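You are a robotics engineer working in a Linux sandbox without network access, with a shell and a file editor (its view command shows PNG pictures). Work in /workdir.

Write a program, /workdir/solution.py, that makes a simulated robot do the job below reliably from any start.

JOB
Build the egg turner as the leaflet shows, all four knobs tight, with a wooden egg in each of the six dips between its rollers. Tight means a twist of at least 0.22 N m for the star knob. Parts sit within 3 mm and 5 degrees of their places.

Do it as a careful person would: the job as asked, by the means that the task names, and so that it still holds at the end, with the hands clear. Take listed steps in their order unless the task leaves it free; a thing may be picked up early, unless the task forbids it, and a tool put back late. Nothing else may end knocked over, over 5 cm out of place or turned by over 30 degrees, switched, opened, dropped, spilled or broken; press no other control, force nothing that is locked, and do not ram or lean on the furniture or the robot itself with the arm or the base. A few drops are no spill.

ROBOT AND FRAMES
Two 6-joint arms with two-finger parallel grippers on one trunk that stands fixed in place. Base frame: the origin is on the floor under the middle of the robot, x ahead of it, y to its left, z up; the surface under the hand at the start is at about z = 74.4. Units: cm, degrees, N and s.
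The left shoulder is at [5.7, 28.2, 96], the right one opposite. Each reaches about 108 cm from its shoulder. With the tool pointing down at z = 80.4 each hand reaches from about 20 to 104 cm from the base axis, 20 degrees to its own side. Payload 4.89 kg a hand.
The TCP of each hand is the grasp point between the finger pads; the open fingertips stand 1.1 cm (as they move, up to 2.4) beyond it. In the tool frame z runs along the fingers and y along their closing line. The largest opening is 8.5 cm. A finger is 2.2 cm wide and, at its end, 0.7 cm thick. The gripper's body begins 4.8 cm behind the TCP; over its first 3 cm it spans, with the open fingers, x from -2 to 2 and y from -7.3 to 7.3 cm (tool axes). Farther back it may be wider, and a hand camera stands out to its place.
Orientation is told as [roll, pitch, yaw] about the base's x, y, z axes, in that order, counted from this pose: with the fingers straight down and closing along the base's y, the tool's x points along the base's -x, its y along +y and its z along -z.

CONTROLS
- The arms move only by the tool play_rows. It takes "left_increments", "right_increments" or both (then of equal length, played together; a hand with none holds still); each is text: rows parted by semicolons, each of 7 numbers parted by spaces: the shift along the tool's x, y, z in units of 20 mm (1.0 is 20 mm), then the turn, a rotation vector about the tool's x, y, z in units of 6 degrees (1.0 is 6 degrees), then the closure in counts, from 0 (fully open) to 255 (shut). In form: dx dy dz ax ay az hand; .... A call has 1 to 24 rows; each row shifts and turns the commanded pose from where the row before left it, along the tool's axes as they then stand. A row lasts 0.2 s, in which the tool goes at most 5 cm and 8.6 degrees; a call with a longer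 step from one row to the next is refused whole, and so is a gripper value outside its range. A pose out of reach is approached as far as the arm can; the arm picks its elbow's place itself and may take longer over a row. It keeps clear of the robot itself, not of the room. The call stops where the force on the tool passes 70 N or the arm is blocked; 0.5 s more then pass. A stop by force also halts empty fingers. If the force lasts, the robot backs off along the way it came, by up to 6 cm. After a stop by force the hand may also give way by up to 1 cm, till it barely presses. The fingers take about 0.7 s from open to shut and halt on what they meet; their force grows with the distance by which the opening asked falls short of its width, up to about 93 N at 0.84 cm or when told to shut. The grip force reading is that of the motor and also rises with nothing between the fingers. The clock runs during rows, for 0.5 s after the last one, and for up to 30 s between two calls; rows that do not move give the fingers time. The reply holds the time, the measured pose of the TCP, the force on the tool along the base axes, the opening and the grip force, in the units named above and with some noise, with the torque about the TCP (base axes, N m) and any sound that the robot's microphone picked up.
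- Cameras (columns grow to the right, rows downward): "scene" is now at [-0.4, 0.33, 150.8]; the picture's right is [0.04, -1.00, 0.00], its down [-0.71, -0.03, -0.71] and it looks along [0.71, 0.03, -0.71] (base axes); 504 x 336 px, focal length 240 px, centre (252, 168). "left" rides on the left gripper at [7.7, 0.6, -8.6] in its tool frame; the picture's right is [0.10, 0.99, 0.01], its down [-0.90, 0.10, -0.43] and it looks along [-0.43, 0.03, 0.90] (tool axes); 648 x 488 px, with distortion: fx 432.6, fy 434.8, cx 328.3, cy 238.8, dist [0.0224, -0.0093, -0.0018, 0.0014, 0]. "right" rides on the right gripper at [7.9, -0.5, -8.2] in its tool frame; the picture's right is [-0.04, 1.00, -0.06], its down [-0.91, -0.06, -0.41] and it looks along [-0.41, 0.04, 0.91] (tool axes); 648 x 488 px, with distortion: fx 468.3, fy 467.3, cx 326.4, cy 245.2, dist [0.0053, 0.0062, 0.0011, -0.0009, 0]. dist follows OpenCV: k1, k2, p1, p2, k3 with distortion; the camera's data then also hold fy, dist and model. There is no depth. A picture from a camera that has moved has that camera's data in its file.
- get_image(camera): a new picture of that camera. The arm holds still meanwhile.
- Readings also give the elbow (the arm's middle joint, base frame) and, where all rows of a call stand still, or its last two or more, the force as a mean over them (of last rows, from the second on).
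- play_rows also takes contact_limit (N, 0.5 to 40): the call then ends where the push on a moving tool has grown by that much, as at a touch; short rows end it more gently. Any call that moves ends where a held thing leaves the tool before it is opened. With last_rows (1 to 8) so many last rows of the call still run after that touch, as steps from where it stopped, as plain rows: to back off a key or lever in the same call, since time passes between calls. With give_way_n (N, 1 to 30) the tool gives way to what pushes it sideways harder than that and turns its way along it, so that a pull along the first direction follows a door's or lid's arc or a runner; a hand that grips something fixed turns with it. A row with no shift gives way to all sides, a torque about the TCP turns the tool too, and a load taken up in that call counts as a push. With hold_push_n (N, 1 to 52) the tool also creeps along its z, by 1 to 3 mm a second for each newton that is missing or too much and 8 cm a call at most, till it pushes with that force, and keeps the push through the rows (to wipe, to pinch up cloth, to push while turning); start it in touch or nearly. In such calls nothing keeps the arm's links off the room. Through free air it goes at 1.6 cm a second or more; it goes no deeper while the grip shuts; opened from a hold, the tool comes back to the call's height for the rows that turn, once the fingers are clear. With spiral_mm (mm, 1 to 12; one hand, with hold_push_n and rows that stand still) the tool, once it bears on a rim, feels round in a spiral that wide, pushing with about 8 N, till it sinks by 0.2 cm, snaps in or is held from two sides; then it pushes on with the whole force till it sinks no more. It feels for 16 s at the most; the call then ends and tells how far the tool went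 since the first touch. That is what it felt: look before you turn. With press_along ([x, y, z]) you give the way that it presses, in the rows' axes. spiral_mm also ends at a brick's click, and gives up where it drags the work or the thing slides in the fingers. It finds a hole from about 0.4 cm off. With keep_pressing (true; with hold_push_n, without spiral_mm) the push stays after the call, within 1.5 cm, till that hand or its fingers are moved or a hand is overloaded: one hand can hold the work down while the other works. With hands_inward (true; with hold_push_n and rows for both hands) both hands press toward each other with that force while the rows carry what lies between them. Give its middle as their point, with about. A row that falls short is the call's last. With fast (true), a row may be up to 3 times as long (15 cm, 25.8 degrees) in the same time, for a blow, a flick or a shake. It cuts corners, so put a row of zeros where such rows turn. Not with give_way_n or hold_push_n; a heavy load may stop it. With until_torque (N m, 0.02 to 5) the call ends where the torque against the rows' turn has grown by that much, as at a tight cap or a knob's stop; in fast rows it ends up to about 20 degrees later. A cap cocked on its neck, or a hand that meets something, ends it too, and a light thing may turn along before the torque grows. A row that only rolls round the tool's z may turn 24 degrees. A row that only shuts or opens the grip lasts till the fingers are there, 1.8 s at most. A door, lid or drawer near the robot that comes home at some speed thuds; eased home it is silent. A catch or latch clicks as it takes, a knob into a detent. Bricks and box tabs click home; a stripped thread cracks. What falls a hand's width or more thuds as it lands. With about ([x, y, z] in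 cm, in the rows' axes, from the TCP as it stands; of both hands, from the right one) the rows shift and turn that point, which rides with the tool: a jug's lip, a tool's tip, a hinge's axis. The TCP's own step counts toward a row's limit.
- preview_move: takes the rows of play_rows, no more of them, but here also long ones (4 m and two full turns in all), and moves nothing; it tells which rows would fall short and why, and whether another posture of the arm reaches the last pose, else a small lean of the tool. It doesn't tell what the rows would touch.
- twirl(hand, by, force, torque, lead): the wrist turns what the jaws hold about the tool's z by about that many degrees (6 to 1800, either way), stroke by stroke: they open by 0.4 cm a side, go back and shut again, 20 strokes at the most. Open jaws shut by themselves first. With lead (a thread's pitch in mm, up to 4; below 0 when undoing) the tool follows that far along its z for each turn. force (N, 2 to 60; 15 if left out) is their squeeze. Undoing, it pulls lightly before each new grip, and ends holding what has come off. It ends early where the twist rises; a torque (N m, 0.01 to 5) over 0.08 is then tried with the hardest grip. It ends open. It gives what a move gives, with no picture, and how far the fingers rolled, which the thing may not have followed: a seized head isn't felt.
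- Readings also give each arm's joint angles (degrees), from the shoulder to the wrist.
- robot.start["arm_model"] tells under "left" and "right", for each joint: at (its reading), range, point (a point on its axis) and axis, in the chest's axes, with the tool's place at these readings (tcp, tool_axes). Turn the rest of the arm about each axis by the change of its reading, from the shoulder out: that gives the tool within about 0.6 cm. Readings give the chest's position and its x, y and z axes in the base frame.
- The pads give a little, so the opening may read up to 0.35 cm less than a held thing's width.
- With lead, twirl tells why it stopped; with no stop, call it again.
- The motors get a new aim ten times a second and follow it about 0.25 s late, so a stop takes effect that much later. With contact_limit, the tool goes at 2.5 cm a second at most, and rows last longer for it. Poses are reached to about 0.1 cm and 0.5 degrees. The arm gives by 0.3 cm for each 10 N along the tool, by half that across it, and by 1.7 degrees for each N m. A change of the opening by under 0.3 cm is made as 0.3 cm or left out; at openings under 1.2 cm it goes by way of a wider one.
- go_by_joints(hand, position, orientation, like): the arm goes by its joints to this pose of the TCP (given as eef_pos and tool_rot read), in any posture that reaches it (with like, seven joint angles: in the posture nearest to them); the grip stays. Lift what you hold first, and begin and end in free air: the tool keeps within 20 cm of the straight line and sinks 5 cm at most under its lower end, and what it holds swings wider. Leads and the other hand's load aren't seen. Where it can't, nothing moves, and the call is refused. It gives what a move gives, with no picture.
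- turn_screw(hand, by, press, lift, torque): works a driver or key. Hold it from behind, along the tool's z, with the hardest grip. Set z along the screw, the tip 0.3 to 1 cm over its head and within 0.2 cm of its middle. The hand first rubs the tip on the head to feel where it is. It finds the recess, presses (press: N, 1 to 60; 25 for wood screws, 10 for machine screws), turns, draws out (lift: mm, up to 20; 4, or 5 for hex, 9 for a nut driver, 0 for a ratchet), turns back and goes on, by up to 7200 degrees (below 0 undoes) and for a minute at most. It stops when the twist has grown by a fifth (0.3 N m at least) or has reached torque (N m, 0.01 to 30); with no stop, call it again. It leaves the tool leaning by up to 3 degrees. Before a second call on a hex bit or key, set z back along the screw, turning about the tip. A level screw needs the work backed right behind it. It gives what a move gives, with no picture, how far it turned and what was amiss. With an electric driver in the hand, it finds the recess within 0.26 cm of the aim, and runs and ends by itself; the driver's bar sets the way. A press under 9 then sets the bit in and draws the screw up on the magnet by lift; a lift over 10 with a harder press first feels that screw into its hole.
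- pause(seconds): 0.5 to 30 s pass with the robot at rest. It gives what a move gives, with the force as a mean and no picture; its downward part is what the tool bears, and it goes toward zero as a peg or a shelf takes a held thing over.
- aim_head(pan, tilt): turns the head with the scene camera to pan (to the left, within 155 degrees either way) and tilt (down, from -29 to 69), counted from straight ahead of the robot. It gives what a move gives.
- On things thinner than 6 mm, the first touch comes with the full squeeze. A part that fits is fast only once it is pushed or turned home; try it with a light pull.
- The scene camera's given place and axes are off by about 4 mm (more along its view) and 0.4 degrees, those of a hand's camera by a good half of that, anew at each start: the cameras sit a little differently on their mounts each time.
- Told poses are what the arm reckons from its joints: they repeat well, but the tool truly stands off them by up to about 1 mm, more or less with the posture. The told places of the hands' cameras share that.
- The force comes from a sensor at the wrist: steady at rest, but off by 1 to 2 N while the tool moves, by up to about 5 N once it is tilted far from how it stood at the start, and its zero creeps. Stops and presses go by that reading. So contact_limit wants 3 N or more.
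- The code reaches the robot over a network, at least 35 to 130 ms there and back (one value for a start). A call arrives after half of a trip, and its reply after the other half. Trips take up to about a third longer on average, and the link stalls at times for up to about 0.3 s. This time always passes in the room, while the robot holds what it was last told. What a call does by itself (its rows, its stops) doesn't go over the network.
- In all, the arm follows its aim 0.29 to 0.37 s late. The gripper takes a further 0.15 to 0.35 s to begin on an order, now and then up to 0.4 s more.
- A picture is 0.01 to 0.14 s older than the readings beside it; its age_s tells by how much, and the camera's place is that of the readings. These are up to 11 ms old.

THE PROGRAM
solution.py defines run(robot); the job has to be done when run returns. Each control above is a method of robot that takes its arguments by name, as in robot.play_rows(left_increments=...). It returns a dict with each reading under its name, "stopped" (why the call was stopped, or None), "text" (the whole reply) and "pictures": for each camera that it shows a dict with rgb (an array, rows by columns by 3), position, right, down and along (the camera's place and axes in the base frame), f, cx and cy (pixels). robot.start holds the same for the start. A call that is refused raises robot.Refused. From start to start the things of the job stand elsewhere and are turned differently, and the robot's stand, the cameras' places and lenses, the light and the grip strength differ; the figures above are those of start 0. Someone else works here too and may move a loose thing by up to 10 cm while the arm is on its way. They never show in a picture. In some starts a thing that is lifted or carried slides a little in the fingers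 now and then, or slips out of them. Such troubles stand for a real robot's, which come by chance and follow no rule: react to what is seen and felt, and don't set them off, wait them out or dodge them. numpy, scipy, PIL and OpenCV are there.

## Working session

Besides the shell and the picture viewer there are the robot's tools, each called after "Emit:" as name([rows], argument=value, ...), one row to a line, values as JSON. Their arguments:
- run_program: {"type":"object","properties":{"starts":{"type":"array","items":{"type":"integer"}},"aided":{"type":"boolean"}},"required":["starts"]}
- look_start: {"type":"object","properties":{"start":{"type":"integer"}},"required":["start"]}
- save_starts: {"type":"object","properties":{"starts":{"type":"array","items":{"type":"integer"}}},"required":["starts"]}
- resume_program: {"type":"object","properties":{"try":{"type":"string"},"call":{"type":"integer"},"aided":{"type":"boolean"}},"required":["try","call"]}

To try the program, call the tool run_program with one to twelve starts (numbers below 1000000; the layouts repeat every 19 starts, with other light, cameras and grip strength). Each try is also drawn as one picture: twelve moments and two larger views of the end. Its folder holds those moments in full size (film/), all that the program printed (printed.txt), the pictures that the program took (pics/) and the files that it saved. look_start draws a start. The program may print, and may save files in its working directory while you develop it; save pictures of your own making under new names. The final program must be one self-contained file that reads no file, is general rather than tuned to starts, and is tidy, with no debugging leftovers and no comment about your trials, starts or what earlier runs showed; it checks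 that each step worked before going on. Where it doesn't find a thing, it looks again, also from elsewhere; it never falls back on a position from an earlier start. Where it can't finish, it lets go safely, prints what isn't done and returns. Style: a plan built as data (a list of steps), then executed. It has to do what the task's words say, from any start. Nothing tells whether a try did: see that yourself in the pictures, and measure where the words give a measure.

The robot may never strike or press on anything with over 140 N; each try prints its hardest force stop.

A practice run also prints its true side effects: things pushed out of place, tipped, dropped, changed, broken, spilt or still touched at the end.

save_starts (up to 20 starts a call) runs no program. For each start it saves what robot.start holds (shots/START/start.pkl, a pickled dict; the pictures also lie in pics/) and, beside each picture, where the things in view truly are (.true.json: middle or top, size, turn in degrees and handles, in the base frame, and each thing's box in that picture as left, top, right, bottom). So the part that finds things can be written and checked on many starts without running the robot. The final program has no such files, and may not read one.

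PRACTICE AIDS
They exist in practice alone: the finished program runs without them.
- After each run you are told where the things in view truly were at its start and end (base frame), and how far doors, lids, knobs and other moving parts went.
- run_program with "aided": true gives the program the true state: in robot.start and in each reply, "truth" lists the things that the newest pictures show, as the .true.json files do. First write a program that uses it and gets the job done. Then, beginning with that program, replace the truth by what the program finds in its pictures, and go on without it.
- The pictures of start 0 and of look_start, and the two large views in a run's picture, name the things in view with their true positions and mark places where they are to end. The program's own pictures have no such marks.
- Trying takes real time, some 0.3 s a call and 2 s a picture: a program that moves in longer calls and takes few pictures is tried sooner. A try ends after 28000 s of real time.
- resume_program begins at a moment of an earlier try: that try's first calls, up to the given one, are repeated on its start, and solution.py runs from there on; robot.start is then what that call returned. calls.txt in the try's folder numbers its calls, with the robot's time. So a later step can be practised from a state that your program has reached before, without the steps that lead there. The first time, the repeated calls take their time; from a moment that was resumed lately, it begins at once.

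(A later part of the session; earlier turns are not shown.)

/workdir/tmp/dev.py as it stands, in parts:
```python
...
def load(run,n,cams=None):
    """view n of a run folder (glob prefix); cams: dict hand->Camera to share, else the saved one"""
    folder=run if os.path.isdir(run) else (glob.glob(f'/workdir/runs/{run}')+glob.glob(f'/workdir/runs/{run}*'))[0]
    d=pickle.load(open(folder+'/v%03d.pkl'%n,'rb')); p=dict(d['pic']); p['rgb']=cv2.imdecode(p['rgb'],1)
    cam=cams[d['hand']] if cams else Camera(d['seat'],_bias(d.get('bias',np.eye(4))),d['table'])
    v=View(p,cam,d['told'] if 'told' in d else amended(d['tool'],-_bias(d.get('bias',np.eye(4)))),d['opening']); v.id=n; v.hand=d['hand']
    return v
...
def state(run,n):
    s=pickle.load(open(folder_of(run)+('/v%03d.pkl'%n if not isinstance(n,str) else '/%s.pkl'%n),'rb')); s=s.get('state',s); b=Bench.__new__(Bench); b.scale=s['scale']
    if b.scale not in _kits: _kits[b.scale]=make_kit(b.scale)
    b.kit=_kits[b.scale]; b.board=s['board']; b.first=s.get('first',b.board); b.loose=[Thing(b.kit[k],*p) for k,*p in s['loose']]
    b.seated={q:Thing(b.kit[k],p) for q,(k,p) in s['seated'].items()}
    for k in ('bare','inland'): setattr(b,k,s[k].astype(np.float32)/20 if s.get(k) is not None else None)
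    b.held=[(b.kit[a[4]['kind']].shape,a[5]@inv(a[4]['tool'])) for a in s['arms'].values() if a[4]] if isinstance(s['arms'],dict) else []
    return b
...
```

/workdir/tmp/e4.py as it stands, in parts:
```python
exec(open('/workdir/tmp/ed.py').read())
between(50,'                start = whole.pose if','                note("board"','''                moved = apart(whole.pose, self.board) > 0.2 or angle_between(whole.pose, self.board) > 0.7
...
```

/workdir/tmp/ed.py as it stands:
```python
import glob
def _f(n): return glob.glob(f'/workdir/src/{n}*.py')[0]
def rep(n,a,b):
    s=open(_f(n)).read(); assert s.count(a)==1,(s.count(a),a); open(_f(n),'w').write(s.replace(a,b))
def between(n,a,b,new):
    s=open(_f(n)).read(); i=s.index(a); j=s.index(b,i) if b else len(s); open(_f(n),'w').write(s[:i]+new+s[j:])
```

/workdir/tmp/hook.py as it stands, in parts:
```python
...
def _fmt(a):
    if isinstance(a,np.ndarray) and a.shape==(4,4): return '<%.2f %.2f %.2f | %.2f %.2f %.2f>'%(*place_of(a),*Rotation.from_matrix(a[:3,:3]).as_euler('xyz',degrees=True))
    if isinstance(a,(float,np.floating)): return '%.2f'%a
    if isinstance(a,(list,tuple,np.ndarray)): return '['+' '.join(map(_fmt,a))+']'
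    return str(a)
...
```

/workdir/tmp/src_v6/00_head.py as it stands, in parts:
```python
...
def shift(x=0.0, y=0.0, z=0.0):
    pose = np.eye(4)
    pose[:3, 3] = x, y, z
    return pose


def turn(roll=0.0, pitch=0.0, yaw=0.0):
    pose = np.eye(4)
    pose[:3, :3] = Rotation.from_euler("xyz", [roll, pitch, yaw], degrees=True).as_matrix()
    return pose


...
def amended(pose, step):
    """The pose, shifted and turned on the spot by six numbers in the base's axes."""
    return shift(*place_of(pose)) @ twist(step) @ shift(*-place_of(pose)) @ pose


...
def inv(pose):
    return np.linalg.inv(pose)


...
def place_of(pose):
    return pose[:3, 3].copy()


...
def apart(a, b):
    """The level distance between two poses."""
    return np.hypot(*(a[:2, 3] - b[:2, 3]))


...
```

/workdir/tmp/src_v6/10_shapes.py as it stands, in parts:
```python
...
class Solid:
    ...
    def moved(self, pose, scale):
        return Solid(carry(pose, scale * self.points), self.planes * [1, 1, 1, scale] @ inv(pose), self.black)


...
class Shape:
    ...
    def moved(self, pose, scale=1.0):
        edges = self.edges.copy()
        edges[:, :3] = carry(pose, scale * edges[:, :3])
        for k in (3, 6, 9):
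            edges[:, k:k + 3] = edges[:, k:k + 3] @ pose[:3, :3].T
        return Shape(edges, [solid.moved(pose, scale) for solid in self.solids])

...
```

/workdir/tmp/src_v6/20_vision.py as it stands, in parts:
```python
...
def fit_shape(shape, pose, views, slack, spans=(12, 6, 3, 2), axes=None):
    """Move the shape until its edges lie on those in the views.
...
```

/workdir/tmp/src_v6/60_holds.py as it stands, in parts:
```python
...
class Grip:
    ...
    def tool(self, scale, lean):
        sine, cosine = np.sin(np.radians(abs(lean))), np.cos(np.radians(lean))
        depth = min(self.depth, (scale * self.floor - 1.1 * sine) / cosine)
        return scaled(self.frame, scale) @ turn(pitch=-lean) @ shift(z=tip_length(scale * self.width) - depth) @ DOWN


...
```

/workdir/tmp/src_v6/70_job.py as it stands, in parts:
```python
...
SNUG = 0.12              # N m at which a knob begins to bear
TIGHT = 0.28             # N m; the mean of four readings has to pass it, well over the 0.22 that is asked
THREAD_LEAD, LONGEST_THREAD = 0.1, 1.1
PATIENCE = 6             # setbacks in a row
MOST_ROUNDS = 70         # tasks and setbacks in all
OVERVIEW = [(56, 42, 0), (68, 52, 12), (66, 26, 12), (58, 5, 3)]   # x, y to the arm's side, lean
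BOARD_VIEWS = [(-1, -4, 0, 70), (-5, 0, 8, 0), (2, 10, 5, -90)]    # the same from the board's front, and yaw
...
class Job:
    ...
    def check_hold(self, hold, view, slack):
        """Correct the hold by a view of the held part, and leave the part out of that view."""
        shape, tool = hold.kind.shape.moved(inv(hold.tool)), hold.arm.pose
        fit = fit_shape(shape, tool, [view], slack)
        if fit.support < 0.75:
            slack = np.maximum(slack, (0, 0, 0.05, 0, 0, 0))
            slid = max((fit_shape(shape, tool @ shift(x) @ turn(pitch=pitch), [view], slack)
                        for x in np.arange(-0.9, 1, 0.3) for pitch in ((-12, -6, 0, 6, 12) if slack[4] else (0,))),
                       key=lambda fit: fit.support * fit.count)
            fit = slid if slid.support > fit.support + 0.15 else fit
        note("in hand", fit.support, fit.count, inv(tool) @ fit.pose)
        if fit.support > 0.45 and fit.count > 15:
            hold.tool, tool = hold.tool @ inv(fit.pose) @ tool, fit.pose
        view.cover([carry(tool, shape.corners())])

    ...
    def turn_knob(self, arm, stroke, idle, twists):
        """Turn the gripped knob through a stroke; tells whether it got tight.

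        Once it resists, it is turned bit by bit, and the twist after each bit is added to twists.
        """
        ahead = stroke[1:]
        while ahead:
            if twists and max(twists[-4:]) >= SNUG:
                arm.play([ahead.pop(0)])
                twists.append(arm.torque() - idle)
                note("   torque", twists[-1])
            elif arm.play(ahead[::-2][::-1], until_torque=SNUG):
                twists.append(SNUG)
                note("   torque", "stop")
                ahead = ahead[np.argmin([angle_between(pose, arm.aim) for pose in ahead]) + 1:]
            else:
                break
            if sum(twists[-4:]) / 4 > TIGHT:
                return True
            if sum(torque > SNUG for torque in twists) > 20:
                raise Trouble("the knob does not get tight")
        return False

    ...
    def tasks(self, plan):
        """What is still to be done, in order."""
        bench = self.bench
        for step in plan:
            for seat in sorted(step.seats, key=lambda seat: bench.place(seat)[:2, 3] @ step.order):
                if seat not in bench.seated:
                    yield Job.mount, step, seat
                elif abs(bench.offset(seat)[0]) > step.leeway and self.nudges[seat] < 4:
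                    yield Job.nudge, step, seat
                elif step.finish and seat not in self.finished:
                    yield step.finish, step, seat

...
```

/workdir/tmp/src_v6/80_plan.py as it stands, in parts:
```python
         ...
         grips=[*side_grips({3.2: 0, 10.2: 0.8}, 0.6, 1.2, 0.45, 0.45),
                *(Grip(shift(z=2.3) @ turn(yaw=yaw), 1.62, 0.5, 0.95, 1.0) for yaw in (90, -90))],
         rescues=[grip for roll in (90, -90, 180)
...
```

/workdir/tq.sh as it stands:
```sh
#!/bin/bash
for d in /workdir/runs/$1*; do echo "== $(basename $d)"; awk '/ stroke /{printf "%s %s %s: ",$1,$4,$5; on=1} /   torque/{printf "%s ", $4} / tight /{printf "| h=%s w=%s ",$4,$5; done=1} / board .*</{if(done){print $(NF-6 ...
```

```bash
cd /workdir && cat > tmp/b3.py <<'E'
import glob,re,numpy as np
from collections import defaultdict
A=defaultdict(list)
for r in sorted(glob.glob('runs/03[168]_*')):
    try: L=open(r+'/printed.txt').read().split('\n')
    except: continue
    kind=None;k=0
    for l in L:
        m=re.match(r'c\d+ v\d+ hold (\w+)',l)
        if m: kind=m[1];k=0
        m=re.match(r'c\d+ (v\d+) in hand (\S+) (\d+) <(\S+) (\S+) (\S+) \| (\S+) (\S+) (\S+)>',l)
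        if m:
            s,c,x,y,z,a,p,w=map(float,m.groups()[1:])
            across=abs(p)>0.004
            A[kind,across].append((s,c,x,y,z,p))
            if abs(z)>0.2 or abs(x)>0.3 or s<0.6: print(r[5:],m[1],kind,'across' if across else 'own',s,c,x,y,z,p)
for k,v in A.items():
    v=np.array(v); print(k,len(v),np.median(v,0).round(2),v.std(0).round(2),np.quantile(v[:,0],[.02,.1]))
E
python3 tmp/b3.py
```

```text
031_start103 v60 strip own 0.56 31.0 -0.12 -0.02 -0.0 0.0
031_start103 v90 knob across 0.45 22.0 -0.01 -0.01 -0.0 0.2
031_start103 v91 knob own 0.57 22.0 0.03 -0.0 0.0 0.0
031_start103 v99 knob across 0.48 22.0 0.1 -0.0 0.0 1.64
031_start103 v100 knob own 0.56 22.0 -0.03 -0.0 -0.0 0.0
031_start103 v111 knob across 0.5 22.0 -0.04 0.01 -0.0 0.23
031_start103 v112 knob own 0.41 22.0 0.04 -0.0 0.0 0.0
031_start104 v22 rail across 0.81 178.0 -0.03 -0.02 0.25 2.92
031_start105 v53 strip own 0.57 87.0 -0.11 -0.08 -0.0 0.0
031_start105 v62 strip own 0.16 50.0 0.03 -0.01 0.0 0.0
031_start105 v68 knob across 0.5 21.0 0.01 -0.0 0.0 0.79
031_start105 v69 knob own 0.49 18.0 -0.01 -0.0 -0.0 0.0
031_start105 v86 knob across 0.38 20.0 -0.01 -0.0 0.0 0.22
031_start105 v87 knob own 0.47 18.0 0.01 -0.0 0.0 0.0
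031_start105 v125 egg own 0.44 12.0 -0.0 0.0 0.0 0.0
031_start105 v131 egg own 0.28 14.0 0.13 -0.0 0.0 0.0
031_start105 v137 egg own 0.5 14.0 0.03 -0.0 0.0 0.0
031_start105 v138 egg own 0.44 14.0 -0.02 0.0 -0.0 0.0
031_start105 v143 egg own 0.49 13.0 -0.09 -0.01 -0.0 0.0
031_start105 v150 egg own 0.5 13.0 0.02 0.0 0.0 0.0
031_start105 v155 egg own 0.58 13.0 0.11 0.0 -0.04 0.0
031_start106 v92 knob across 0.41 22.0 0.0 0.01 -0.0 -0.06
031_start106 v93 knob own 0.45 22.0 0.01 0.0 -0.0 0.0
031_start107 v50 roller own 0.55 44.0 0.14 0.06 -0.0 0.0
031_start107 v55 roller across 0.9 100.0 0.04 -0.07 -0.21 0.06
031_start107 v61 roller across 0.82 105.0 0.02 -0.04 -0.22 -0.13
031_start107 v63 roller own 0.48 43.0 -0.0 0.05 -0.0 0.0
031_start107 v73 strip across 0.97 124.0 -0.07 0.06 -0.25 -0.29
031_start107 v103 knob across 0.43 22.0 -0.01 -0.01 0.0 0.29
031_start107 v118 knob across 0.39 21.0 0.0 0.0 0.0 -0.58
031_start107 v119 knob own 0.51 21.0 0.01 0.01 -0.0 0.0
031_start107 v141 knob across 0.5 22.0 0.02 0.01 0.0 0.09
031_start107 v142 knob own 0.56 21.0 0.04 0.0 0.0 0.0
031_start107 v168 egg own 0.54 9.0 0.1 -0.0 0.0 0.0
031_start107 v191 egg own 0.44 15.0 0.16 0.0 0.0 0.0
031_start107 v192 egg own 0.51 14.0 0.15 0.01 0.0 0.0
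031_start111 v81 knob across 0.58 21.0 -0.06 -0.02 -0.0 -1.02
031_start111 v90 knob across 0.54 20.0 -0.02 -0.01 -0.0 0.09
031_start111 v93 knob across 0.51 22.0 -0.0 0.0 -0.0 0.93
031_start111 v108 knob across 0.54 26.0 -0.14 0.01 -0.04 -13.22
031_start111 v126 knob across 0.51 25.0 -0.27 0.01 0.01 -10.51
031_start111 v144 knob across 0.44 23.0 -0.08 0.0 -0.0 -0.44
031_start111 v145 knob own 0.37 23.0 -0.1 0.0 -0.0 0.0
031_start111 v153 knob across 0.32 23.0 -0.01 0.0 -0.0 0.31
031_start111 v154 knob own 0.26 23.0 0.01 0.0 0.0 0.0
031_start112 v60 strip own 0.59 33.0 -0.15 -0.02 -0.01 0.0
031_start112 v74 knob across 0.44 22.0 0.07 0.02 0.0 0.74
031_start112 v122 egg own 0.99 15.0 -0.67 0.0 0.06 0.0
031_start112 v123 egg own 0.9 15.0 -0.66 0.02 0.06 0.0
031_start95 v30 roller own 0.52 63.0 0.65 0.03 0.03 0.0
031_start95 v32 roller own 0.91 70.0 -0.68 0.02 0.03 0.0
031_start95 v96 knob across 0.43 21.0 -0.01 0.01 -0.0 0.28
031_start95 v97 knob own 0.45 22.0 0.0 0.01 -0.0 0.0
031_start95 v180 egg own 0.56 16.0 0.08 0.01 0.0 0.0
031_start95 v181 egg own 0.89 14.0 -0.55 0.01 -0.02 0.0
031_start95 v198 egg own 0.46 16.0 0.05 0.01 -0.0 0.0
031_start96 v65 knob across 0.58 21.0 0.0 0.01 -0.0 0.55
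031_start96 v68 knob across 0.53 20.0 -0.04 0.0 -0.0 -0.12
031_start96 v78 knob own 0.55 20.0 0.03 0.0 0.0 0.0
031_start96 v86 knob across 0.44 19.0 0.02 0.0 0.0 0.29
031_start96 v104 bar own 0.57 110.0 -0.07 -0.01 0.0 0.0
031_start96 v116 egg own 0.57 13.0 0.1 0.01 0.0 0.0
031_start97 v97 knob own 0.57 23.0 0.04 -0.0 0.0 0.0
031_start97 v105 knob across 0.56 25.0 -0.03 0.0 -0.0 -2.4
031_start97 v120 knob across 0.5 21.0 -0.02 -0.01 -0.0 0.58
031_start97 v121 knob own 0.45 21.0 0.09 -0.01 0.0 0.0
031_start99 v28 roller across 0.9 93.0 0.19 -0.04 0.28 -0.37
031_start99 v40 roller across 0.88 110.0 0.13 -0.01 0.26 0.09
031_start99 v68 knob across 0.43 23.0 -0.05 -0.01 -0.0 0.25
031_start99 v69 knob own 0.58 23.0 0.08 -0.0 0.0 0.0
031_start99 v71 knob across 0.41 23.0 0.03 -0.0 0.0 0.25
031_start99 v72 knob own 0.57 23.0 -0.0 0.0 0.0 0.0
031_start99 v74 knob across 0.56 20.0 0.45 -0.0 -0.03 -9.85
031_start99 v75 knob own 0.44 20.0 0.05 -0.0 0.0 0.0
031_start99 v77 knob across 0.53 20.0 -0.0 -0.01 0.0 -0.57
031_start99 v111 knob across 0.73 24.0 0.51 -0.0 0.07 -7.9
031_start99 v123 knob across 0.56 24.0 0.0 0.0 0.0 -0.34
031_start99 v124 knob own 0.59 24.0 -0.01 0.0 0.0 0.0
031_start99 v127 knob own 0.52 24.0 -0.01 0.0 0.0 0.0
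031_start99 v145 knob across 0.73 24.0 0.44 -0.0 0.05 -8.63
031_start99 v179 knob across 0.7 24.0 0.4 -0.01 0.03 -8.76
031_start99 v182 knob across 0.53 24.0 0.01 -0.01 0.0 -0.24
031_start99 v185 knob across 0.5 24.0 0.02 0.0 0.0 -0.5
031_start99 v186 knob own 0.58 24.0 -0.02 -0.0 -0.0 0.0
031_start99 v188 knob across 0.57 24.0 -0.0 0.0 -0.0 0.49
031_start99 v189 knob own 0.56 25.0 0.01 -0.01 0.0 0.0
031_start99 v191 knob across 0.53 24.0 0.02 0.0 0.0 -0.59
031_start99 v194 knob across 0.58 24.0 -0.06 0.01 -0.0 0.07
031_start99 v213 knob across 0.78 22.0 0.35 -0.01 0.03 -6.52
031_start99 v216 knob across 0.58 22.0 0.08 0.0 0.0 0.95
031_start99 v217 knob own 0.55 22.0 -0.01 0.0 -0.0 0.0
031_start99 v219 knob across 0.55 22.0 -0.02 0.0 -0.0 -0.55
031_start99 v222 knob across 0.59 23.0 -0.02 -0.01 0.0 -0.83
031_start99 v223 knob own 0.54 22.0 0.04 -0.01 0.0 0.0
031_start99 v228 knob across 0.57 23.0 -0.04 0.01 0.0 0.17
031_start99 v247 knob across 0.75 23.0 0.43 -0.01 0.04 -8.06
031_start99 v250 knob across 0.55 24.0 -0.04 -0.01 -0.0 0.88
031_start99 v254 knob own 0.58 23.0 0.03 -0.0 0.0 0.0
031_start99 v259 knob across 0.49 22.0 -0.01 -0.01 -0.0 0.18
031_start99 v262 knob across 0.58 23.0 -0.04 0.01 -0.0 -0.5
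031_start99 v281 knob across 0.72 24.0 0.45 -0.01 0.04 -8.77
031_start99 v291 knob own 0.55 23.0 0.0 0.01 0.0 0.0
031_start99 v293 knob across 0.56 23.0 -0.01 -0.01 0.0 -0.48
031_start99 v296 knob across 0.57 24.0 -0.01 -0.01 0.0 -0.01
031_start99 v315 knob across 0.7 23.0 0.34 -0.01 0.02 -5.95
036_start114 v16 rail across 0.75 151.0 -0.01 0.1 -0.26 -0.03
036_start114 v22 rail across 0.8 166.0 0.06 0.0 -0.31 -0.15
036_start114 v47 roller own 0.39 41.0 -0.03 0.06 -0.0 0.0
036_start114 v48 roller own 0.46 41.0 -0.03 0.07 -0.0 0.0
036_start114 v99 knob own 0.27 21.0 0.01 0.04 -0.02 0.0
036_start114 v100 knob own 0.27 23.0 -0.02 0.0 -0.0 0.0
036_start114 v108 knob own 0.47 21.0 0.0 0.09 0.03 0.0
036_start114 v153 egg own 0.31 14.0 -0.12 0.0 -0.0 0.0
036_start114 v154 egg own 0.58 16.0 0.63 -0.0 -0.0 0.0
036_start116 v34 roller across 0.99 113.0 -0.42 -0.02 0.34 13.21
036_start116 v35 roller own 0.67 43.0 -0.39 0.03 0.04 0.0
036_start116 v52 roller across 0.99 112.0 -0.15 0.2 0.28 11.05
036_start116 v70 roller across 0.99 113.0 -0.36 -0.16 0.14 7.63
036_start116 v107 strip own 0.58 35.0 -0.07 -0.01 -0.0 0.0
036_start116 v128 knob own 0.59 22.0 0.03 0.0 0.01 0.0
036_start116 v129 knob own 0.59 22.0 0.01 0.01 0.0 0.0
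036_start116 v162 knob own 0.54 20.0 -0.06 0.06 -0.02 0.0
036_start116 v163 knob own 0.56 20.0 0.03 -0.0 0.0 0.0
036_start117 v78 knob own 0.57 22.0 0.06 0.01 0.0 0.0
036_start117 v106 knob own 0.07 30.0 -0.03 -0.02 0.02 0.0
036_start117 v136 knob own 0.27 30.0 -0.48 0.04 0.05 0.0
036_start118 v59 strip own 0.37 36.0 0.03 -0.03 -0.0 0.0
036_start118 v74 knob own 0.55 20.0 0.07 -0.06 0.02 0.0
036_start118 v103 knob own 0.24 24.0 -0.13 -0.01 -0.06 0.0
036_start118 v124 knob own 0.26 24.0 0.26 -0.02 0.09 0.0
036_start118 v143 knob own 0.53 23.0 -0.1 0.0 -0.0 0.0
036_start118 v190 knob own 0.26 24.0 -0.41 -0.04 0.06 0.0
036_start119 v17 rail own 0.16 64.0 0.01 -0.01 -0.0 0.0
036_start119 v18 rail own 0.11 63.0 0.01 -0.0 0.0 0.0
036_start119 v20 rail own 0.12 64.0 0.0 -0.0 0.0 0.0
036_start119 v21 rail own 0.15 63.0 0.0 0.02 0.0 0.0
036_start119 v23 rail own 0.13 65.0 0.01 -0.0 0.0 0.0
036_start119 v24 rail own 0.09 64.0 -0.0 -0.0 -0.0 0.0
036_start119 v26 rail own 0.14 64.0 0.0 -0.0 -0.0 0.0
036_start119 v27 rail own 0.15 65.0 -0.0 -0.01 -0.0 0.0
036_start119 v29 rail own 0.09 65.0 -0.01 -0.0 -0.0 0.0
036_start119 v30 rail own 0.1 67.0 -0.0 -0.0 0.0 0.0
036_start119 v32 rail own 0.12 67.0 -0.03 -0.0 0.0 0.0
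036_start119 v33 rail own 0.15 67.0 0.01 -0.02 -0.0 0.0
036_start119 v51 rail own 0.1 81.0 -0.07 0.02 0.0 0.0
036_start119 v52 rail own 0.05 63.0 0.01 0.0 0.0 0.0
036_start119 v54 rail own 0.08 80.0 -0.09 0.01 -0.0 0.0
036_start119 v55 rail own 0.09 81.0 -0.05 0.0 -0.0 0.0
036_start119 v57 rail own 0.11 67.0 0.03 -0.01 -0.0 0.0
036_start119 v58 rail own 0.09 81.0 -0.08 0.02 -0.0 0.0
036_start119 v60 rail own 0.12 65.0 0.03 -0.01 -0.0 0.0
036_start119 v61 rail own 0.16 65.0 0.06 -0.0 0.0 0.0
036_start119 v63 rail own 0.09 64.0 0.08 0.0 -0.0 0.0
036_start119 v64 rail own 0.09 66.0 0.02 -0.01 -0.0 0.0
036_start119 v66 rail own 0.12 65.0 0.05 -0.01 -0.0 0.0
036_start119 v67 rail own 0.13 65.0 0.03 0.0 0.0 0.0
036_start119 v87 rail across 0.75 174.0 -0.19 0.15 0.26 0.75
036_start119 v88 rail own 0.2 64.0 0.13 0.0 0.0 0.0
036_start119 v89 rail own 0.18 64.0 0.11 0.0 -0.0 0.0
036_start119 v90 rail across 0.77 173.0 -0.19 0.14 0.29 0.05
036_start119 v91 rail own 0.17 63.0 0.08 0.01 -0.0 0.0
036_start119 v92 rail own 0.16 65.0 0.08 -0.0 -0.01 0.0
036_start119 v93 rail across 0.79 174.0 -0.18 0.13 0.24 0.02
036_start119 v94 rail own 0.17 64.0 0.09 0.0 -0.01 0.0
036_start119 v95 rail own 0.22 64.0 0.1 -0.0 -0.0 0.0
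036_start119 v96 rail across 0.78 173.0 -0.17 0.12 0.27 0.11
036_start119 v97 rail own 0.26 82.0 0.08 -0.0 -0.01 0.0
036_start119 v98 rail own 0.27 82.0 0.07 -0.0 -0.01 0.0
036_start119 v99 rail across 0.78 174.0 -0.16 0.12 0.27 0.04
036_start119 v100 rail own 0.27 83.0 0.07 -0.01 -0.0 0.0
036_start119 v101 rail own 0.27 83.0 0.08 -0.0 -0.0 0.0
036_start119 v102 rail across 0.77 172.0 -0.15 0.1 0.28 0.06
036_start119 v103 rail own 0.26 83.0 0.1 -0.0 -0.01 0.0
036_start119 v104 rail own 0.28 81.0 0.1 0.01 -0.01 0.0
036_start119 v125 rail own 0.22 82.0 0.11 0.02 0.0 0.0
036_start119 v126 rail own 0.24 83.0 0.12 -0.0 -0.0 0.0
036_start119 v128 rail own 0.22 82.0 0.1 0.0 -0.0 0.0
036_start119 v129 rail own 0.28 83.0 0.1 -0.0 -0.0 0.0
036_start119 v131 rail own 0.25 83.0 0.13 -0.01 -0.0 0.0
036_start119 v132 rail own 0.25 83.0 0.1 -0.01 0.0 0.0
036_start119 v134 rail own 0.24 83.0 0.09 -0.0 0.0 0.0
036_start119 v135 rail own 0.25 83.0 0.1 -0.01 -0.0 0.0
036_start119 v137 rail own 0.23 85.0 0.1 -0.0 -0.0 0.0
036_start119 v138 rail own 0.25 83.0 0.07 -0.0 0.0 0.0
036_start119 v140 rail own 0.22 83.0 0.05 -0.0 -0.0 0.0
036_start119 v141 rail own 0.23 83.0 0.1 -0.01 -0.0 0.0
036_start119 v161 rail across 0.76 174.0 -0.19 0.17 0.21 0.26
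036_start119 v162 rail own 0.13 64.0 0.08 0.01 0.0 0.0
036_start119 v163 rail own 0.12 64.0 0.06 0.0 0.0 0.0
036_start119 v164 rail across 0.77 173.0 -0.18 0.14 0.21 -0.03
036_start119 v165 rail own 0.13 64.0 0.09 0.0 0.0 0.0
036_start119 v166 rail own 0.14 64.0 0.06 0.0 -0.0 0.0
036_start119 v167 rail across 0.73 173.0 -0.18 0.14 0.21 -0.06
036_start119 v168 rail own 0.11 64.0 -0.05 -0.0 -0.0 0.0
036_start119 v169 rail own 0.12 65.0 0.07 -0.0 -0.0 0.0
036_start119 v170 rail across 0.77 174.0 -0.17 0.13 0.21 0.03
036_start119 v171 rail own 0.15 64.0 0.08 -0.0 0.0 0.0
036_start119 v172 rail own 0.12 65.0 0.04 -0.0 -0.0 0.0
036_start119 v174 rail own 0.1 64.0 0.08 0.0 0.0 0.0
036_start119 v175 rail own 0.12 65.0 0.07 0.0 0.0 0.0
036_start119 v176 rail across 0.77 172.0 -0.15 0.11 0.22 0.11
036_start119 v177 rail own 0.12 64.0 0.07 0.01 0.0 0.0
036_start119 v178 rail own 0.13 64.0 0.06 0.0 0.0 0.0
036_start119 v199 rail own 0.08 64.0 0.09 -0.0 -0.0 0.0
036_start119 v200 rail own 0.09 64.0 0.06 -0.0 -0.0 0.0
036_start119 v202 rail own 0.11 65.0 0.06 -0.0 -0.0 0.0
036_start119 v203 rail own 0.12 64.0 0.03 -0.0 -0.0 0.0
036_start119 v205 rail own 0.15 64.0 0.06 -0.01 -0.0 0.0
036_start119 v206 rail own 0.23 83.0 0.06 -0.0 -0.0 0.0
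036_start119 v208 rail own 0.1 65.0 0.08 -0.01 -0.0 0.0
036_start119 v209 rail own 0.09 65.0 0.07 0.0 -0.0 0.0
036_start119 v211 rail own 0.12 67.0 0.04 -0.02 -0.0 0.0
036_start119 v212 rail own 0.12 65.0 0.07 -0.01 0.0 0.0
036_start119 v214 rail own 0.22 83.0 0.09 -0.01 -0.0 0.0
036_start119 v215 rail own 0.24 83.0 0.09 -0.0 0.0 0.0
036_start119 v236 rail own 0.11 63.0 -0.04 0.0 -0.0 0.0
036_start119 v237 rail own 0.13 64.0 0.02 0.0 0.0 0.0
036_start119 v239 rail own 0.08 82.0 -0.06 -0.0 -0.0 0.0
036_start119 v240 rail own 0.13 65.0 0.06 -0.0 0.0 0.0
036_start119 v242 rail own 0.12 64.0 0.05 0.0 0.0 0.0
036_start119 v243 rail own 0.13 65.0 0.01 -0.0 0.0 0.0
036_start119 v244 rail own 0.79 173.0 -0.18 0.14 0.21 -0.0
036_start119 v245 rail own 0.12 81.0 -0.05 -0.0 -0.0 0.0
036_start119 v246 rail own 0.14 65.0 0.03 0.0 0.0 0.0
036_start119 v247 rail across 0.77 173.0 -0.17 0.13 0.21 0.11
036_start119 v248 rail own 0.08 82.0 -0.07 0.0 -0.0 0.0
036_start119 v249 rail own 0.15 64.0 0.02 0.0 0.0 0.0
036_start119 v251 rail own 0.09 83.0 -0.03 -0.0 -0.0 0.0
036_start119 v252 rail own 0.14 65.0 0.03 -0.0 0.0 0.0
036_start122 v105 strip own 0.59 35.0 -0.06 -0.04 -0.0 0.0
036_start122 v165 egg own 0.54 15.0 -0.09 0.0 -0.0 0.0
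036_start122 v166 egg own 0.54 14.0 -0.14 -0.01 -0.0 0.0
036_start122 v178 egg own 0.56 14.0 0.08 -0.01 0.0 0.0
036_start122 v184 egg own 0.58 14.0 0.09 -0.01 0.0 0.0
036_start122 v189 egg own 0.53 16.0 0.01 -0.01 -0.0 0.0
036_start126 v108 knob own 0.59 21.0 -0.08 0.0 -0.04 0.0
036_start126 v109 knob own 0.52 21.0 0.01 0.0 0.0 0.0
036_start128 v115 knob own 0.24 27.0 -0.25 0.02 0.02 0.0
036_start128 v136 knob own 0.15 28.0 -0.06 -0.09 -0.05 0.0
036_start128 v163 knob own 0.19 28.0 -0.03 -0.05 -0.03 0.0
036_start128 v190 knob own 0.17 28.0 -0.11 -0.07 -0.05 0.0
036_start128 v212 knob own 0.59 22.0 -0.03 0.01 -0.0 0.0
036_start129 v182 knob own 0.13 30.0 -0.0 0.0 -0.0 0.0
036_start129 v219 knob own 0.3 30.0 0.42 0.03 0.08 0.0
036_start129 v237 knob own 0.23 30.0 0.43 -0.0 0.03 0.0
036_start129 v255 knob own 0.17 30.0 0.18 -0.03 0.02 0.0
036_start129 v273 knob own 0.48 28.0 0.25 -0.1 0.08 0.0
036_start129 v291 knob own 0.51 28.0 0.34 -0.1 0.07 0.0
036_start129 v309 knob own 0.4 28.0 0.11 -0.13 0.06 0.0
036_start129 v327 knob own 0.36 28.0 0.19 -0.11 0.06 0.0
036_start132 v75 strip own 0.56 30.0 -0.04 -0.01 -0.0 0.0
036_start132 v186 egg own 0.5 11.0 -0.04 -0.01 -0.0 0.0
038_start116 v56 strip own 0.58 34.0 -0.08 0.01 -0.0 0.0
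038_start116 v78 knob own 0.48 23.0 0.03 -0.01 0.0 0.0
038_start116 v95 knob own 0.52 21.0 -0.05 0.03 -0.02 0.0
038_start116 v96 knob own 0.46 21.0 0.04 -0.01 0.0 0.0
038_start117 v84 knob own 0.58 21.0 -0.02 -0.0 -0.0 0.0
038_start117 v101 knob own 0.52 22.0 0.01 0.02 0.0 0.0
038_start117 v102 knob own 0.56 21.0 0.04 -0.01 0.0 0.0
038_start119 v34 roller across 0.97 118.0 0.12 -0.01 0.31 -0.47
038_start119 v40 roller across 0.96 122.0 0.13 0.05 0.38 -0.75
038_start119 v46 roller across 0.85 125.0 0.07 -0.01 0.4 -0.11
038_start119 v65 knob own 0.55 23.0 0.11 0.02 -0.01 0.0
038_start119 v86 knob own 0.59 22.0 0.06 -0.01 0.03 0.0
038_start119 v95 knob own 0.57 21.0 0.07 0.01 -0.02 0.0
038_start119 v96 knob own 0.57 21.0 0.01 -0.0 -0.0 0.0
038_start119 v140 egg own 0.33 14.0 -0.07 0.0 -0.0 0.0
038_start119 v141 egg own 0.7 14.0 -0.36 0.0 0.06 0.0
038_start127 v126 egg own 0.65 15.0 -0.5 0.02 -0.06 0.0
038_start128 v114 knob own 0.58 20.0 0.0 -0.01 0.0 0.0
038_start128 v115 knob own 0.58 20.0 0.02 0.01 0.0 0.0
038_start129 v142 bar across 0.96 108.0 0.33 -0.02 0.36 3.92
038_start129 v143 bar own 0.47 107.0 0.32 0.0 0.01 0.0
038_start129 v144 bar own 0.49 108.0 0.0 0.0 0.0 0.0
038_start129 v146 bar own 0.5 108.0 0.01 0.0 0.0 0.0
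038_start129 v147 bar own 0.45 108.0 -0.02 -0.0 0.0 0.0
038_start129 v149 bar own 0.45 107.0 0.0 -0.0 0.0 0.0
038_start129 v150 bar own 0.53 109.0 -0.01 0.0 0.0 0.0
038_start129 v152 bar own 0.46 107.0 -0.02 0.0 0.0 0.0
038_start129 v153 bar own 0.49 106.0 0.0 0.01 0.0 0.0
038_start129 v155 bar own 0.48 107.0 0.04 0.0 0.0 0.0
038_start129 v156 bar own 0.51 107.0 -0.04 0.0 0.0 0.0
038_start129 v158 bar own 0.51 106.0 -0.0 0.0 0.01 0.0
038_start129 v159 bar own 0.5 107.0 0.02 0.0 0.0 0.0
038_start134 v22 rail across 0.57 177.0 0.06 -0.06 0.01 -0.13
038_start134 v34 roller across 0.78 88.0 0.02 0.03 0.21 0.2
038_start134 v40 roller across 0.79 95.0 0.05 -0.01 0.21 0.62
038_start134 v46 roller across 0.91 106.0 0.06 -0.04 0.24 0.38
038_start134 v65 knob own 0.52 21.0 -0.08 0.01 -0.04 0.0
038_start134 v75 knob own 0.55 20.0 0.01 -0.01 0.0 0.0
038_start134 v83 knob own 0.53 20.0 -0.03 0.03 0.03 0.0
038_start134 v86 knob own 0.57 21.0 0.02 -0.0 0.02 0.0
038_start134 v98 knob own 0.57 21.0 0.04 0.04 0.03 0.0
038_start140 v123 knob own 0.55 22.0 0.02 0.01 0.05 0.0
038_start142 v40 roller across 0.97 107.0 0.17 -0.12 0.24 -0.38
038_start142 v59 strip own 0.55 31.0 0.0 0.01 -0.0 0.0
038_start142 v60 strip own 0.58 31.0 0.02 -0.0 -0.0 0.0
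038_start142 v65 knob own 0.82 22.0 0.15 -0.01 0.21 0.0
038_start142 v74 knob own 0.48 21.0 0.08 0.01 0.02 0.0
038_start142 v75 knob own 0.52 21.0 0.03 -0.0 0.0 0.0
038_start142 v92 knob own 0.9 21.0 0.12 -0.0 0.23 0.0
038_start142 v101 bar own 0.59 102.0 0.07 -0.01 0.0 0.0
038_start144 v86 knob own 0.54 22.0 0.06 0.0 -0.01 0.0
038_start144 v95 knob own 0.52 20.0 0.01 -0.01 -0.0 0.0
038_start144 v96 knob own 0.56 21.0 0.02 0.01 0.0 0.0
('rail', True) 109 [ 7.70e-01  1.73e+02 -3.00e-02  1.00e-02  1.00e-02  3.00e-02] [ 0.06 15.87  0.08  0.09  0.13  1.08] [0.6216 0.688 ]
('rail', False) 245 [8.9e-01 6.7e+01 1.0e-02 0.0e+00 0.0e+00 0.0e+00] [ 0.37 22.28  0.07  0.04  0.03  0.  ] [0.0888 0.12  ]
('roller', True) 151 [ 9.3e-01  1.0e+02  1.0e-02 -1.0e-02  5.0e-02 -1.0e-01] [ 0.06 12.5   0.08  0.05  0.1   1.88] [0.78 0.82]
('roller', False) 291 [8.8e-01 4.4e+01 0.0e+00 1.0e-02 0.0e+00 0.0e+00] [0.09 9.95 0.08 0.02 0.01 0.  ] [0.608 0.74 ]
('strip', True) 69 [ 9.90e-01  1.15e+02  1.00e-02 -1.00e-02 -1.00e-02  1.00e-02] [ 0.03 13.96  0.03  0.03  0.07  0.5 ] [0.9108 0.958 ]
('strip', False) 138 [ 0.74 46.5  -0.    0.    0.    0.  ] [1.400e-01 1.865e+01 6.000e-02 3.000e-02 1.000e-02 0.000e+00] [0.5574 0.617 ]
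('knob', True) 106 [ 0.67 22.5   0.    0.    0.    0.11] [0.17 1.43 0.13 0.01 0.02 2.81] [0.392 0.445]
('knob', False) 302 [8.0e-01 2.2e+01 1.0e-02 0.0e+00 0.0e+00 0.0e+00] [0.2  2.2  0.07 0.03 0.04 0.  ] [0.2302 0.492 ]
('bar', True) 37 [ 9.50e-01  1.06e+02  1.00e-02  0.00e+00 -2.00e-02  1.60e-01] [ 0.03 14.39  0.08  0.03  0.11  0.9 ] [0.8736 0.92  ]
('bar', False) 71 [ 8.10e-01  1.08e+02 -2.00e-02  0.00e+00  0.00e+00  0.00e+00] [1.500e-01 2.749e+01 7.000e-02 1.000e-02 3.000e-02 0.000e+00] [0.454 0.5  ]
('egg', False) 348 [ 0.91 14.    0.03  0.    0.    0.  ] [0.14 2.02 0.1  0.01 0.02 0.  ] [0.4882 0.66  ]
```

```bash
cd /workdir && cat > tmp/b4.py <<'E'
exec(open('/workdir/tmp/dev.py').read())
from multiprocessing import Pool
def one(r):
    out=[];kind=None
    for l in open(r+'/printed.txt'):
        m=re.match(r'c\d+ v\d+ hold (\w+)',l)
        if m: kind=m[1]
        m=re.match(r'c\d+ v(\d+) in hand (\S+) (\d+) <(\S+) (\S+) (\S+) \| (\S+) (\S+) (\S+)>',l)
        if m and abs(float(m[8]))<0.004 and float(m[2])<0.75:
            n=int(m[1]); run=r[5:]; v=load(run,n); b=state(run,n)
            if not b.held: continue
            sh,pose=b.held[0]; tool=amended(v.tool,v.camera.bias)
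            if apart(tool,pose)>20: continue
            shape=sh.moved(inv(tool)@pose); slack=np.maximum(b.kit[kind].held,(0,0,.05,0,0,0))
            f0=fit_shape(shape,tool,[v],b.kit[kind].held)
            f=max((fit_shape(shape,tool@shift(x,0,z),[v],slack) for x in np.arange(-.9,1,.3) for z in (0,.3,.6)),key=lambda f:f.support*f.count)
            out.append((f.support>f0.support+.15,'%s %d %s %.2f %d -> %.2f %d %s'%(run,n,kind,f0.support,f0.count,f.support,f.count,_fmt(place_of(inv(tool)@f.pose)))))
    return out
with Pool(8) as p: R=sum(p.map(one,sorted(glob.glob('runs/038_*'))),[])
print(len(R)); print('\n'.join(t for a,t in R if a))
E
timeout 550 python3 tmp/b4.py
```

```text
95
038_start116 134 egg 0.66 16 -> 0.91 16 [0.16 0.00 0.26]
038_start116 135 egg 0.70 16 -> 0.93 17 [-0.03 0.00 0.21]
038_start119 140 egg 0.33 14 -> 0.54 17 [-0.16 0.01 0.28]
038_start119 141 egg 0.42 14 -> 0.70 14 [-0.36 0.00 0.06]
038_start127 126 egg 0.36 14 -> 0.65 15 [-0.50 0.02 -0.06]
038_start129 143 bar 0.47 107 -> 0.91 115 [0.04 0.00 0.59]
038_start129 144 bar 0.49 108 -> 0.86 115 [-0.28 0.00 0.58]
038_start129 146 bar 0.50 108 -> 0.89 115 [-0.31 -0.00 0.61]
038_start129 147 bar 0.45 108 -> 0.89 115 [-0.32 0.00 0.61]
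038_start129 149 bar 0.45 107 -> 0.91 115 [-0.28 0.00 0.59]
038_start129 150 bar 0.53 109 -> 0.85 115 [-0.32 -0.01 0.61]
038_start129 152 bar 0.46 107 -> 0.93 115 [-0.30 -0.00 0.59]
038_start129 153 bar 0.49 106 -> 0.92 115 [-0.28 0.00 0.59]
038_start129 155 bar 0.48 107 -> 0.80 115 [-0.27 0.00 0.58]
038_start129 156 bar 0.51 107 -> 0.79 114 [-0.36 -0.00 0.63]
038_start129 158 bar 0.51 106 -> 0.82 114 [-0.29 -0.00 0.55]
038_start129 159 bar 0.50 107 -> 0.81 115 [-0.26 -0.00 0.56]
038_start142 101 bar 0.59 102 -> 0.87 104 [-0.09 -0.00 0.32]
038_start142 120 egg 0.66 16 -> 0.93 16 [-0.03 0.02 0.21]
038_start142 126 egg 0.73 13 -> 0.90 13 [-0.12 0.01 0.24]
038_start143 110 egg 0.70 14 -> 0.97 14 [-0.07 0.00 0.25]
```

```bash
cd /workdir && cat > tmp/e1.py <<'E'
exec(open('/workdir/tmp/ed.py').read())
rep('70','''            slid = max((fit_shape(shape, tool @ shift(x) @ turn(pitch=pitch), [view], slack)
                        for x in np.arange(-0.9, 1, 0.3) for pitch in ((-12, -6, 0, 6, 12) if slack[4] else (0,))),
                       key=lambda fit: fit.support * fit.count)
''','''            slips = [turn(pitch=6 * k) for k in range(-2, 3)] if slack[4] else [shift(z=0.3 * k) for k in range(3)]
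            slid = max((fit_shape(shape, tool @ shift(x) @ slip, [view], slack)
                        for x in np.arange(-0.9, 1, 0.3) for slip in slips), key=lambda fit: fit.support * fit.count)
''')
rep('70','TIGHT = 0.28             # N m; the mean of four readings','TIGHT = 0.29             # N m; the mean of six readings')
rep('70','sum(twists[-4:]) / 4 > TIGHT','sum(twists[-6:]) / 6 > TIGHT')
rep('70','for torque in twists) > 20','for torque in twists) > 30')
rep('70','self.nudges[seat] < 4','self.nudges[seat] < MOST_NUDGES')
rep('70','MOST_ROUNDS = 70         # tasks and setbacks in all\n','MOST_NUDGES = 6          # for one part\nMOST_ROUNDS = 80         # tasks and setbacks in all\n')
rep('80','1.62, 0.5, 0.95, 1.0)','1.62, 0.75, 1.0, 1.0)')
E
python3 tmp/e1.py; cat sum.sh; ./sum.sh 038 | cut -c1-260 | head -60; ./tq.sh 038 | cut -c1-200 | head -16
```

```text
#!/bin/bash
for d in /workdir/runs/$1*; do echo "== $(basename $d) $(grep CHECKPOINT $d/printed.txt | tail -1 | cut -c1-70)"; grep -E -B1 "Setback" $d/printed.txt | grep -v '^--' | cut -c1-130; grep -E "OFF COURSE|Not done|nudge [a-z]* \[|is built" $d/printed.txt | cut -c1-150 | head -12; grep -A30 CRASH $d/printed.txt | grep -v '^ *$' | tail -6; done
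== 038_start116 c1400 v142 == CHECKPOINT stand_down  clock 2377.00 23:23
c147 v31 nudge roller [9.30 -1.40 4.70 90] [0.24 -0.05 -0.00] left 0.10
The egg turner is built and loaded.
== 038_start117 c1319 v148 == CHECKPOINT stand_down  clock 2313.60 23:16
c148 v31 nudge roller [9.30 -1.40 4.70 90] [-0.23 0.03 -0.00] left 0.08
c196 v40 nudge roller [3.10 -1.40 4.70 90] [-0.18 0.02 -0.00] left 0.32
c244 v49 nudge roller [-3.10 -1.40 4.70 90] [-0.29 0.10 -0.00] left 0.32
The egg turner is built and loaded.
== 038_start118 c1262 v158 == CHECKPOINT stand_down  clock 2213.30 23:35
c90 v21 follow rail 0.00 114 <-0.00 0.00 -0.00 | 0.00 0.00 -0.01>
Setback: the rail is no longer where it was.
c200 v47 nudge roller [-9.30 -1.40 4.70 90] [0.19 -0.00 -0.00] left 0.00
The egg turner is built and loaded.
== 038_start119 c1264 v142 == CHECKPOINT stand_down  clock 2150.60 23:09
c625 v81 OFF COURSE left <0.02 -0.07 -0.05 | -0.16 -0.20 -1.43> [65.02 [-11.55 0.00 0.00 -120.58]]
The egg turner is built and loaded.
== 038_start127 c1188 v145 == CHECKPOINT stand_down  clock 2022.90 23:22
c456 v70 nudge roller [3.10 -1.40 4.70 90] [0.18 0.05 -0.00] left 0.68
c959 v100 nudge roller [9.30 -1.40 4.70 90] [0.18 -0.03 -0.01] right 0.68
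The egg turner is built and loaded.
== 038_start128 c1398 v161 == CHECKPOINT stand_down  clock 2450.50 23:38
c982 v96 follow knob 0.00 46 <0.00 0.00 0.00 | 0.00 0.00 0.00>
Setback: the knob is no longer where it was.
The egg turner is built and loaded.
== 038_start129 c1970 v221 == CHECKPOINT stand_down  clock 3069.00 23:43
c301 v62 follow knob 0.00 44 <0.00 0.00 0.00 | -0.00 0.00 -0.00>
Setback: the knob is no longer where it was.
c1673 v159 pull 0.60 0.61
Setback: the bar does not go into its seat.
c1674 v159 == CHECKPOINT take_stock bar clock 2609.20 23:37
Setback: the bar slipped out of the fingers.
c345 v76 nudge roller [-3.10 -1.40 4.70 90] [0.19 0.03 0.01] left 0.76
c762 v97 nudge roller [-9.30 -1.40 4.70 90] [0.20 0.03 0.00] left 0.69
c777 v100 nudge roller [3.10 -1.40 4.70 90] [0.22 -0.08 0.01] left 0.84
c792 v103 nudge roller [9.30 -1.40 4.70 90] [0.21 -0.04 0.00] right 0.87
c1333 v115 nudge roller [-9.30 -1.40 4.70 90] [0.34 0.02 -0.00] left 0.65
c1349 v118 nudge roller [-3.10 -1.40 4.70 90] [0.38 0.04 -0.01] left 0.78
c1364 v121 nudge roller [3.10 -1.40 4.70 90] [0.40 -0.05 -0.01] left 0.85
c1379 v124 nudge roller [9.30 -1.40 4.70 90] [0.42 0.01 -0.01] right 0.96
c1555 v136 nudge roller [3.10 -1.40 4.70 90] [-0.31 -0.09 -0.01] left 0.83
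c1723 v173 nudge roller [-9.30 -1.40 4.70 90] [0.19 0.04 0.01] left 0.66
The egg turner is built and loaded.
== 038_start134 c1133 v145 == CHECKPOINT stand_down  clock 1897.70 23:10
c760 v91 nudge roller [-3.10 -1.40 4.70 90] [0.17 -0.01 -0.00] left 0.60
The egg turner is built and loaded.
== 038_start140 c1385 v170 == CHECKPOINT stand_down  clock 2331.00 23:22
c546 v75 follow knob 0.00 46 <0.00 0.00 0.00 | 0.00 0.00 0.00>
Setback: the knob is no longer where it was.
c319 v64 OFF COURSE left <-0.04 -0.35 0.20 | 0.48 0.46 0.14> [68.24 [-32.51 14.99 -18.96 -50.52]]
c968 v107 nudge roller [9.30 -1.40 4.70 90] [0.26 -0.03 0.01] left 0.54
c984 v110 nudge roller [3.10 -1.40 4.70 90] [0.29 -0.01 -0.01] left 0.64
c999 v113 nudge roller [-3.10 -1.40 4.70 90] [0.28 -0.00 -0.02] left 0.74
c1014 v116 nudge roller [-9.30 -1.40 4.70 90] [0.29 0.04 -0.01] right 0.65
The egg turner is built and loaded.
== 038_start142 c1134 v139 == CHECKPOINT stand_down  clock 1932.00 23:27
The egg turner is built and loaded.
== 038_start143 c1218 v142 == CHECKPOINT stand_down  clock 2005.10 23:17
c596 v78 OFF COURSE left <0.00 0.03 0.04 | 0.31 -0.07 -1.40> [65.63 [-8.92 0.00 0.00 -25.38]]
The egg turner is built and loaded.
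== 038_start144 c1174 v142 == CHECKPOINT stand_down  clock 1956.10 23:03
== 038_start116
c354 left 17: stop .06 .02 .08 .11 stop -.02 .28 .28 .27 .20 .32 .26 .51 | h=.06 w=2.75 <.05 -.03 .12>
c544 left 25: stop .05 -.00 .10 .06 stop .05 .17 .03 .26 .28 .29 .40 | h=.05 w=2.75 <.03 -.03 .15>
c701 right 9: stop .09 .12 .03 .09 .03 .01 stop .05 .03 .05 .07 stop .10 .12 .11 .09 stop .09 .06 .09 .07 stop .07 .06 .07 .07 stop .00 -.02 -.00 .04 stop -.01 .04 .08 .02 stop .60 .31 .39 | h=.14 w=2
c1062 right 25: stop .01 .02 -.06 .17 -.02 .20 .18 .21 .27 .25 .30 .36 | h=.10 w=2.75 <-.07 -.03 -.16>
== 038_start117
c390 left 25: stop .06 .09 .08 .14 .12 .11 .29 .25 .29 .19 .03 .39 .48 .50 | h=.06 w=2.88 <.11 -.04 .17>
c562 left 25: stop .00 -.00 .07 .06 stop .07 .20 .29 .21 .43 | h=.02 w=2.84 <.05 -.04 .08>
c714 right 9: stop .09 .15 .20 .26 .21 .34 .30 .20 .17 .69 | h=.15 w=2.84 <-.00 -.10 -.24>
c982 right 25: stop .07 .11 .11 .07 stop .15 .17 .14 .26 .38 .24 .41 | h=.19 w=2.84 <.01 .02 -.32>
== 038_start118
c407 left 25: stop .06 .03 .03 .11 stop .25 .26 .37 .45 | h=.10 w=2.73 <-.08 .05 .01>
c547 left 25: stop .08 .10 .22 .20 .25 .23 .37 .43 | h=.09 w=2.73 <-.08 -.03 .21>
c691 right 9: stop -.05 .11 .05 .19 -.18 .37 .37 .16 .27 | h=.04 w=2.73 <.11 .04 -.88>
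c937 right 25: stop .03 -.02 -.12 -.00 stop .03 .21 .15 .37 .48 | h=.00 w=2.73 <.07 .05 -.25>
== 038_start119
```

```bash
cd /workdir && ls runs/038_start116 | grep -v -E '^(v[0-9]|ck)' ; ls runs | tail -5; ls *.py *.sh tmp/*.py | tr '\n' ' '; awk '/hold egg/{p=1} p' runs/038_start119/printed.txt | cut -c1-140 | head -40
```

```text
calls.txt
film
film.png
log.txt
pics
printed.txt
solution.py
038_start134
038_start140
038_start142
038_start143
038_start144
drift.sh fin.py mk.py show.py solution.py sum.sh tmp/b1.py tmp/b2.py tmp/b3.py tmp/b4.py tmp/clean.py tmp/cols.py tmp/dev.py tmp/e1.py tmp/e2.py tmp/e3.py tmp/e4.py tmp/e5.py tmp/ed.py tmp/f1.py tmp/f2.py tmp/hook.py tmp/lib0.py tmp/meas.py tmp/mm.py tmp/mont.py tmp/ortho.py tmp/q.py tmp/reach.py tmp/solution_026.py tmp/solution_031.py tmp/t1.py tmp/t10.py tmp/t11.py tmp/t12.py tmp/t13.py tmp/t14.py tmp/t15.py tmp/t2.py tmp/t3.py tmp/t4.py tmp/t5.py tmp/t6.py tmp/t7.py tmp/t8.py tmp/t9.py tmp/u1.py tmp/u2.py tmp/u3.py tmp/u4.py tmp/u5.py tmp/u6.py tmp/w1.py tmp/w2.py tmp/w3.py tmp/w4.py tmp/w5.py tmp/w6.py tmp/w7.py tmp/x1.py tmp/x2.py tmp/x3.py tmp/x4.py tmp/x5.py tmp/x6.py tmp/y1.py tq.sh c1081 v106 hold egg [-6.20 2.32 6.40 90] left <-0.25 0.00 1.39 | 0.00 0.00 0.00> 2.67 None
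c1084 v107 follow egg 0.77 41 <-0.02 0.06 0.01 | 0.02 -0.03 1.26>
c1087 v108 follow egg 0.62 34 <-0.01 -0.01 0.02 | 0.04 -0.05 2.30>
c1091 v108 width 3.85 3.97
c1093 v108 pull 0.60 1.03
c1099 v110 in hand 0.80 16 <0.04 0.02 0.00 | 0.00 0.00 0.00>
c1099 v110 board 0.77 0.91 58 <-0.04 0.03 0.00 | 0.00 0.00 -0.00>
c1102 v111 in hand 0.83 16 <0.01 0.01 0.00 | 0.00 0.00 0.00>
c1105 v111 lowered False 1.05
c1111 v112 board 0.91 0.94 200 <0.00 -0.06 0.00 | 0.00 0.00 0.01>
c1111 v112    seat bar [0 9.40] True 0.99 151 <0.05 0.13 0.01 | 0.00 0.00 179.99>
c1111 v112    seat egg [-6.20 2.32] True 0.97 32 <0.22 0.03 0.00 | 0.06 -3.84 -1.82>
c1111 v112 == CHECKPOINT mount egg clock 1925.80 23:06
c1111 v112 hold egg [0 2.32 6.40 90] right <-0.40 0.00 1.38 | 0.00 6.00 180.00> 3.21 None
c1115 v113 follow egg 1.00 41 <-0.03 0.03 0.02 | 0.02 -0.01 0.51>
c1118 v114 follow egg 1.00 39 <0.02 0.02 0.02 | 0.00 -0.07 0.07>
c1122 v114 width 3.89 3.97
c1124 v114 pull 0.60 0.22
c1131 v116 in hand 0.81 20 <0.09 0.00 0.00 | -0.00 0.00 -0.00>
c1131 v116 board 0.64 0.75 241 <0.05 0.09 0.00 | 0.00 0.00 -0.12>
c1134 v117 in hand 0.95 20 <0.02 0.01 0.01 | -0.00 0.00 -0.00>
c1137 v117 lowered False 1.08
c1143 v118 board 0.90 0.95 200 <-0.01 0.05 0.00 | 0.00 0.00 -0.02>
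c1143 v118    seat bar [0 9.40] True 1.00 151 <0.05 0.04 0.01 | 0.00 0.00 179.99>
c1143 v118    seat egg [-6.20 2.32] True 1.00 32 <0.16 0.00 -0.00 | 0.07 -3.82 -1.88>
c1143 v118    seat egg [0 2.32] True 1.00 32 <0.31 -0.07 0.00 | 0.02 -1.11 -2.44>
c1143 v118 == CHECKPOINT mount egg clock 1976.00 23:07
c1143 v118 hold egg [6.20 2.32 6.40 90] right <-0.25 0.00 1.39 | 0.00 0.00 0.00> 3.47 None
c1146 v119 follow egg 0.95 41 <-0.00 -0.02 0.04 | 0.01 -0.12 0.20>
c1149 v120 follow egg 1.00 34 <-0.04 0.03 0.10 | 0.07 -0.34 1.30>
c1153 v120 width 3.89 3.97
c1155 v120 pull 0.60 1.48
c1161 v122 in hand 0.94 16 <0.05 0.01 0.00 | -0.00 0.00 0.00>
c1161 v122 board 0.77 0.95 66 <-0.01 0.00 0.00 | 0.00 0.00 0.02>
c1164 v123 in hand 1.00 16 <-0.01 -0.01 -0.00 | -0.00 0.00 0.00>
c1167 v123 lowered False 1.10
c1173 v124 board 0.91 0.96 200 <0.03 -0.01 0.00 | 0.00 0.00 -0.04>
c1173 v124    seat bar [0 9.40] True 1.00 151 <0.05 0.04 0.01 | 0.00 0.00 -179.96>
c1173 v124    seat egg [-6.20 2.32] True 1.00 32 <0.16 0.00 -0.00 | 0.07 -3.88 -1.92>
c1173 v124    seat egg [0 2.32] True 1.00 32 <0.30 -0.07 0.00 | 0.03 -1.57 -2.58>
```

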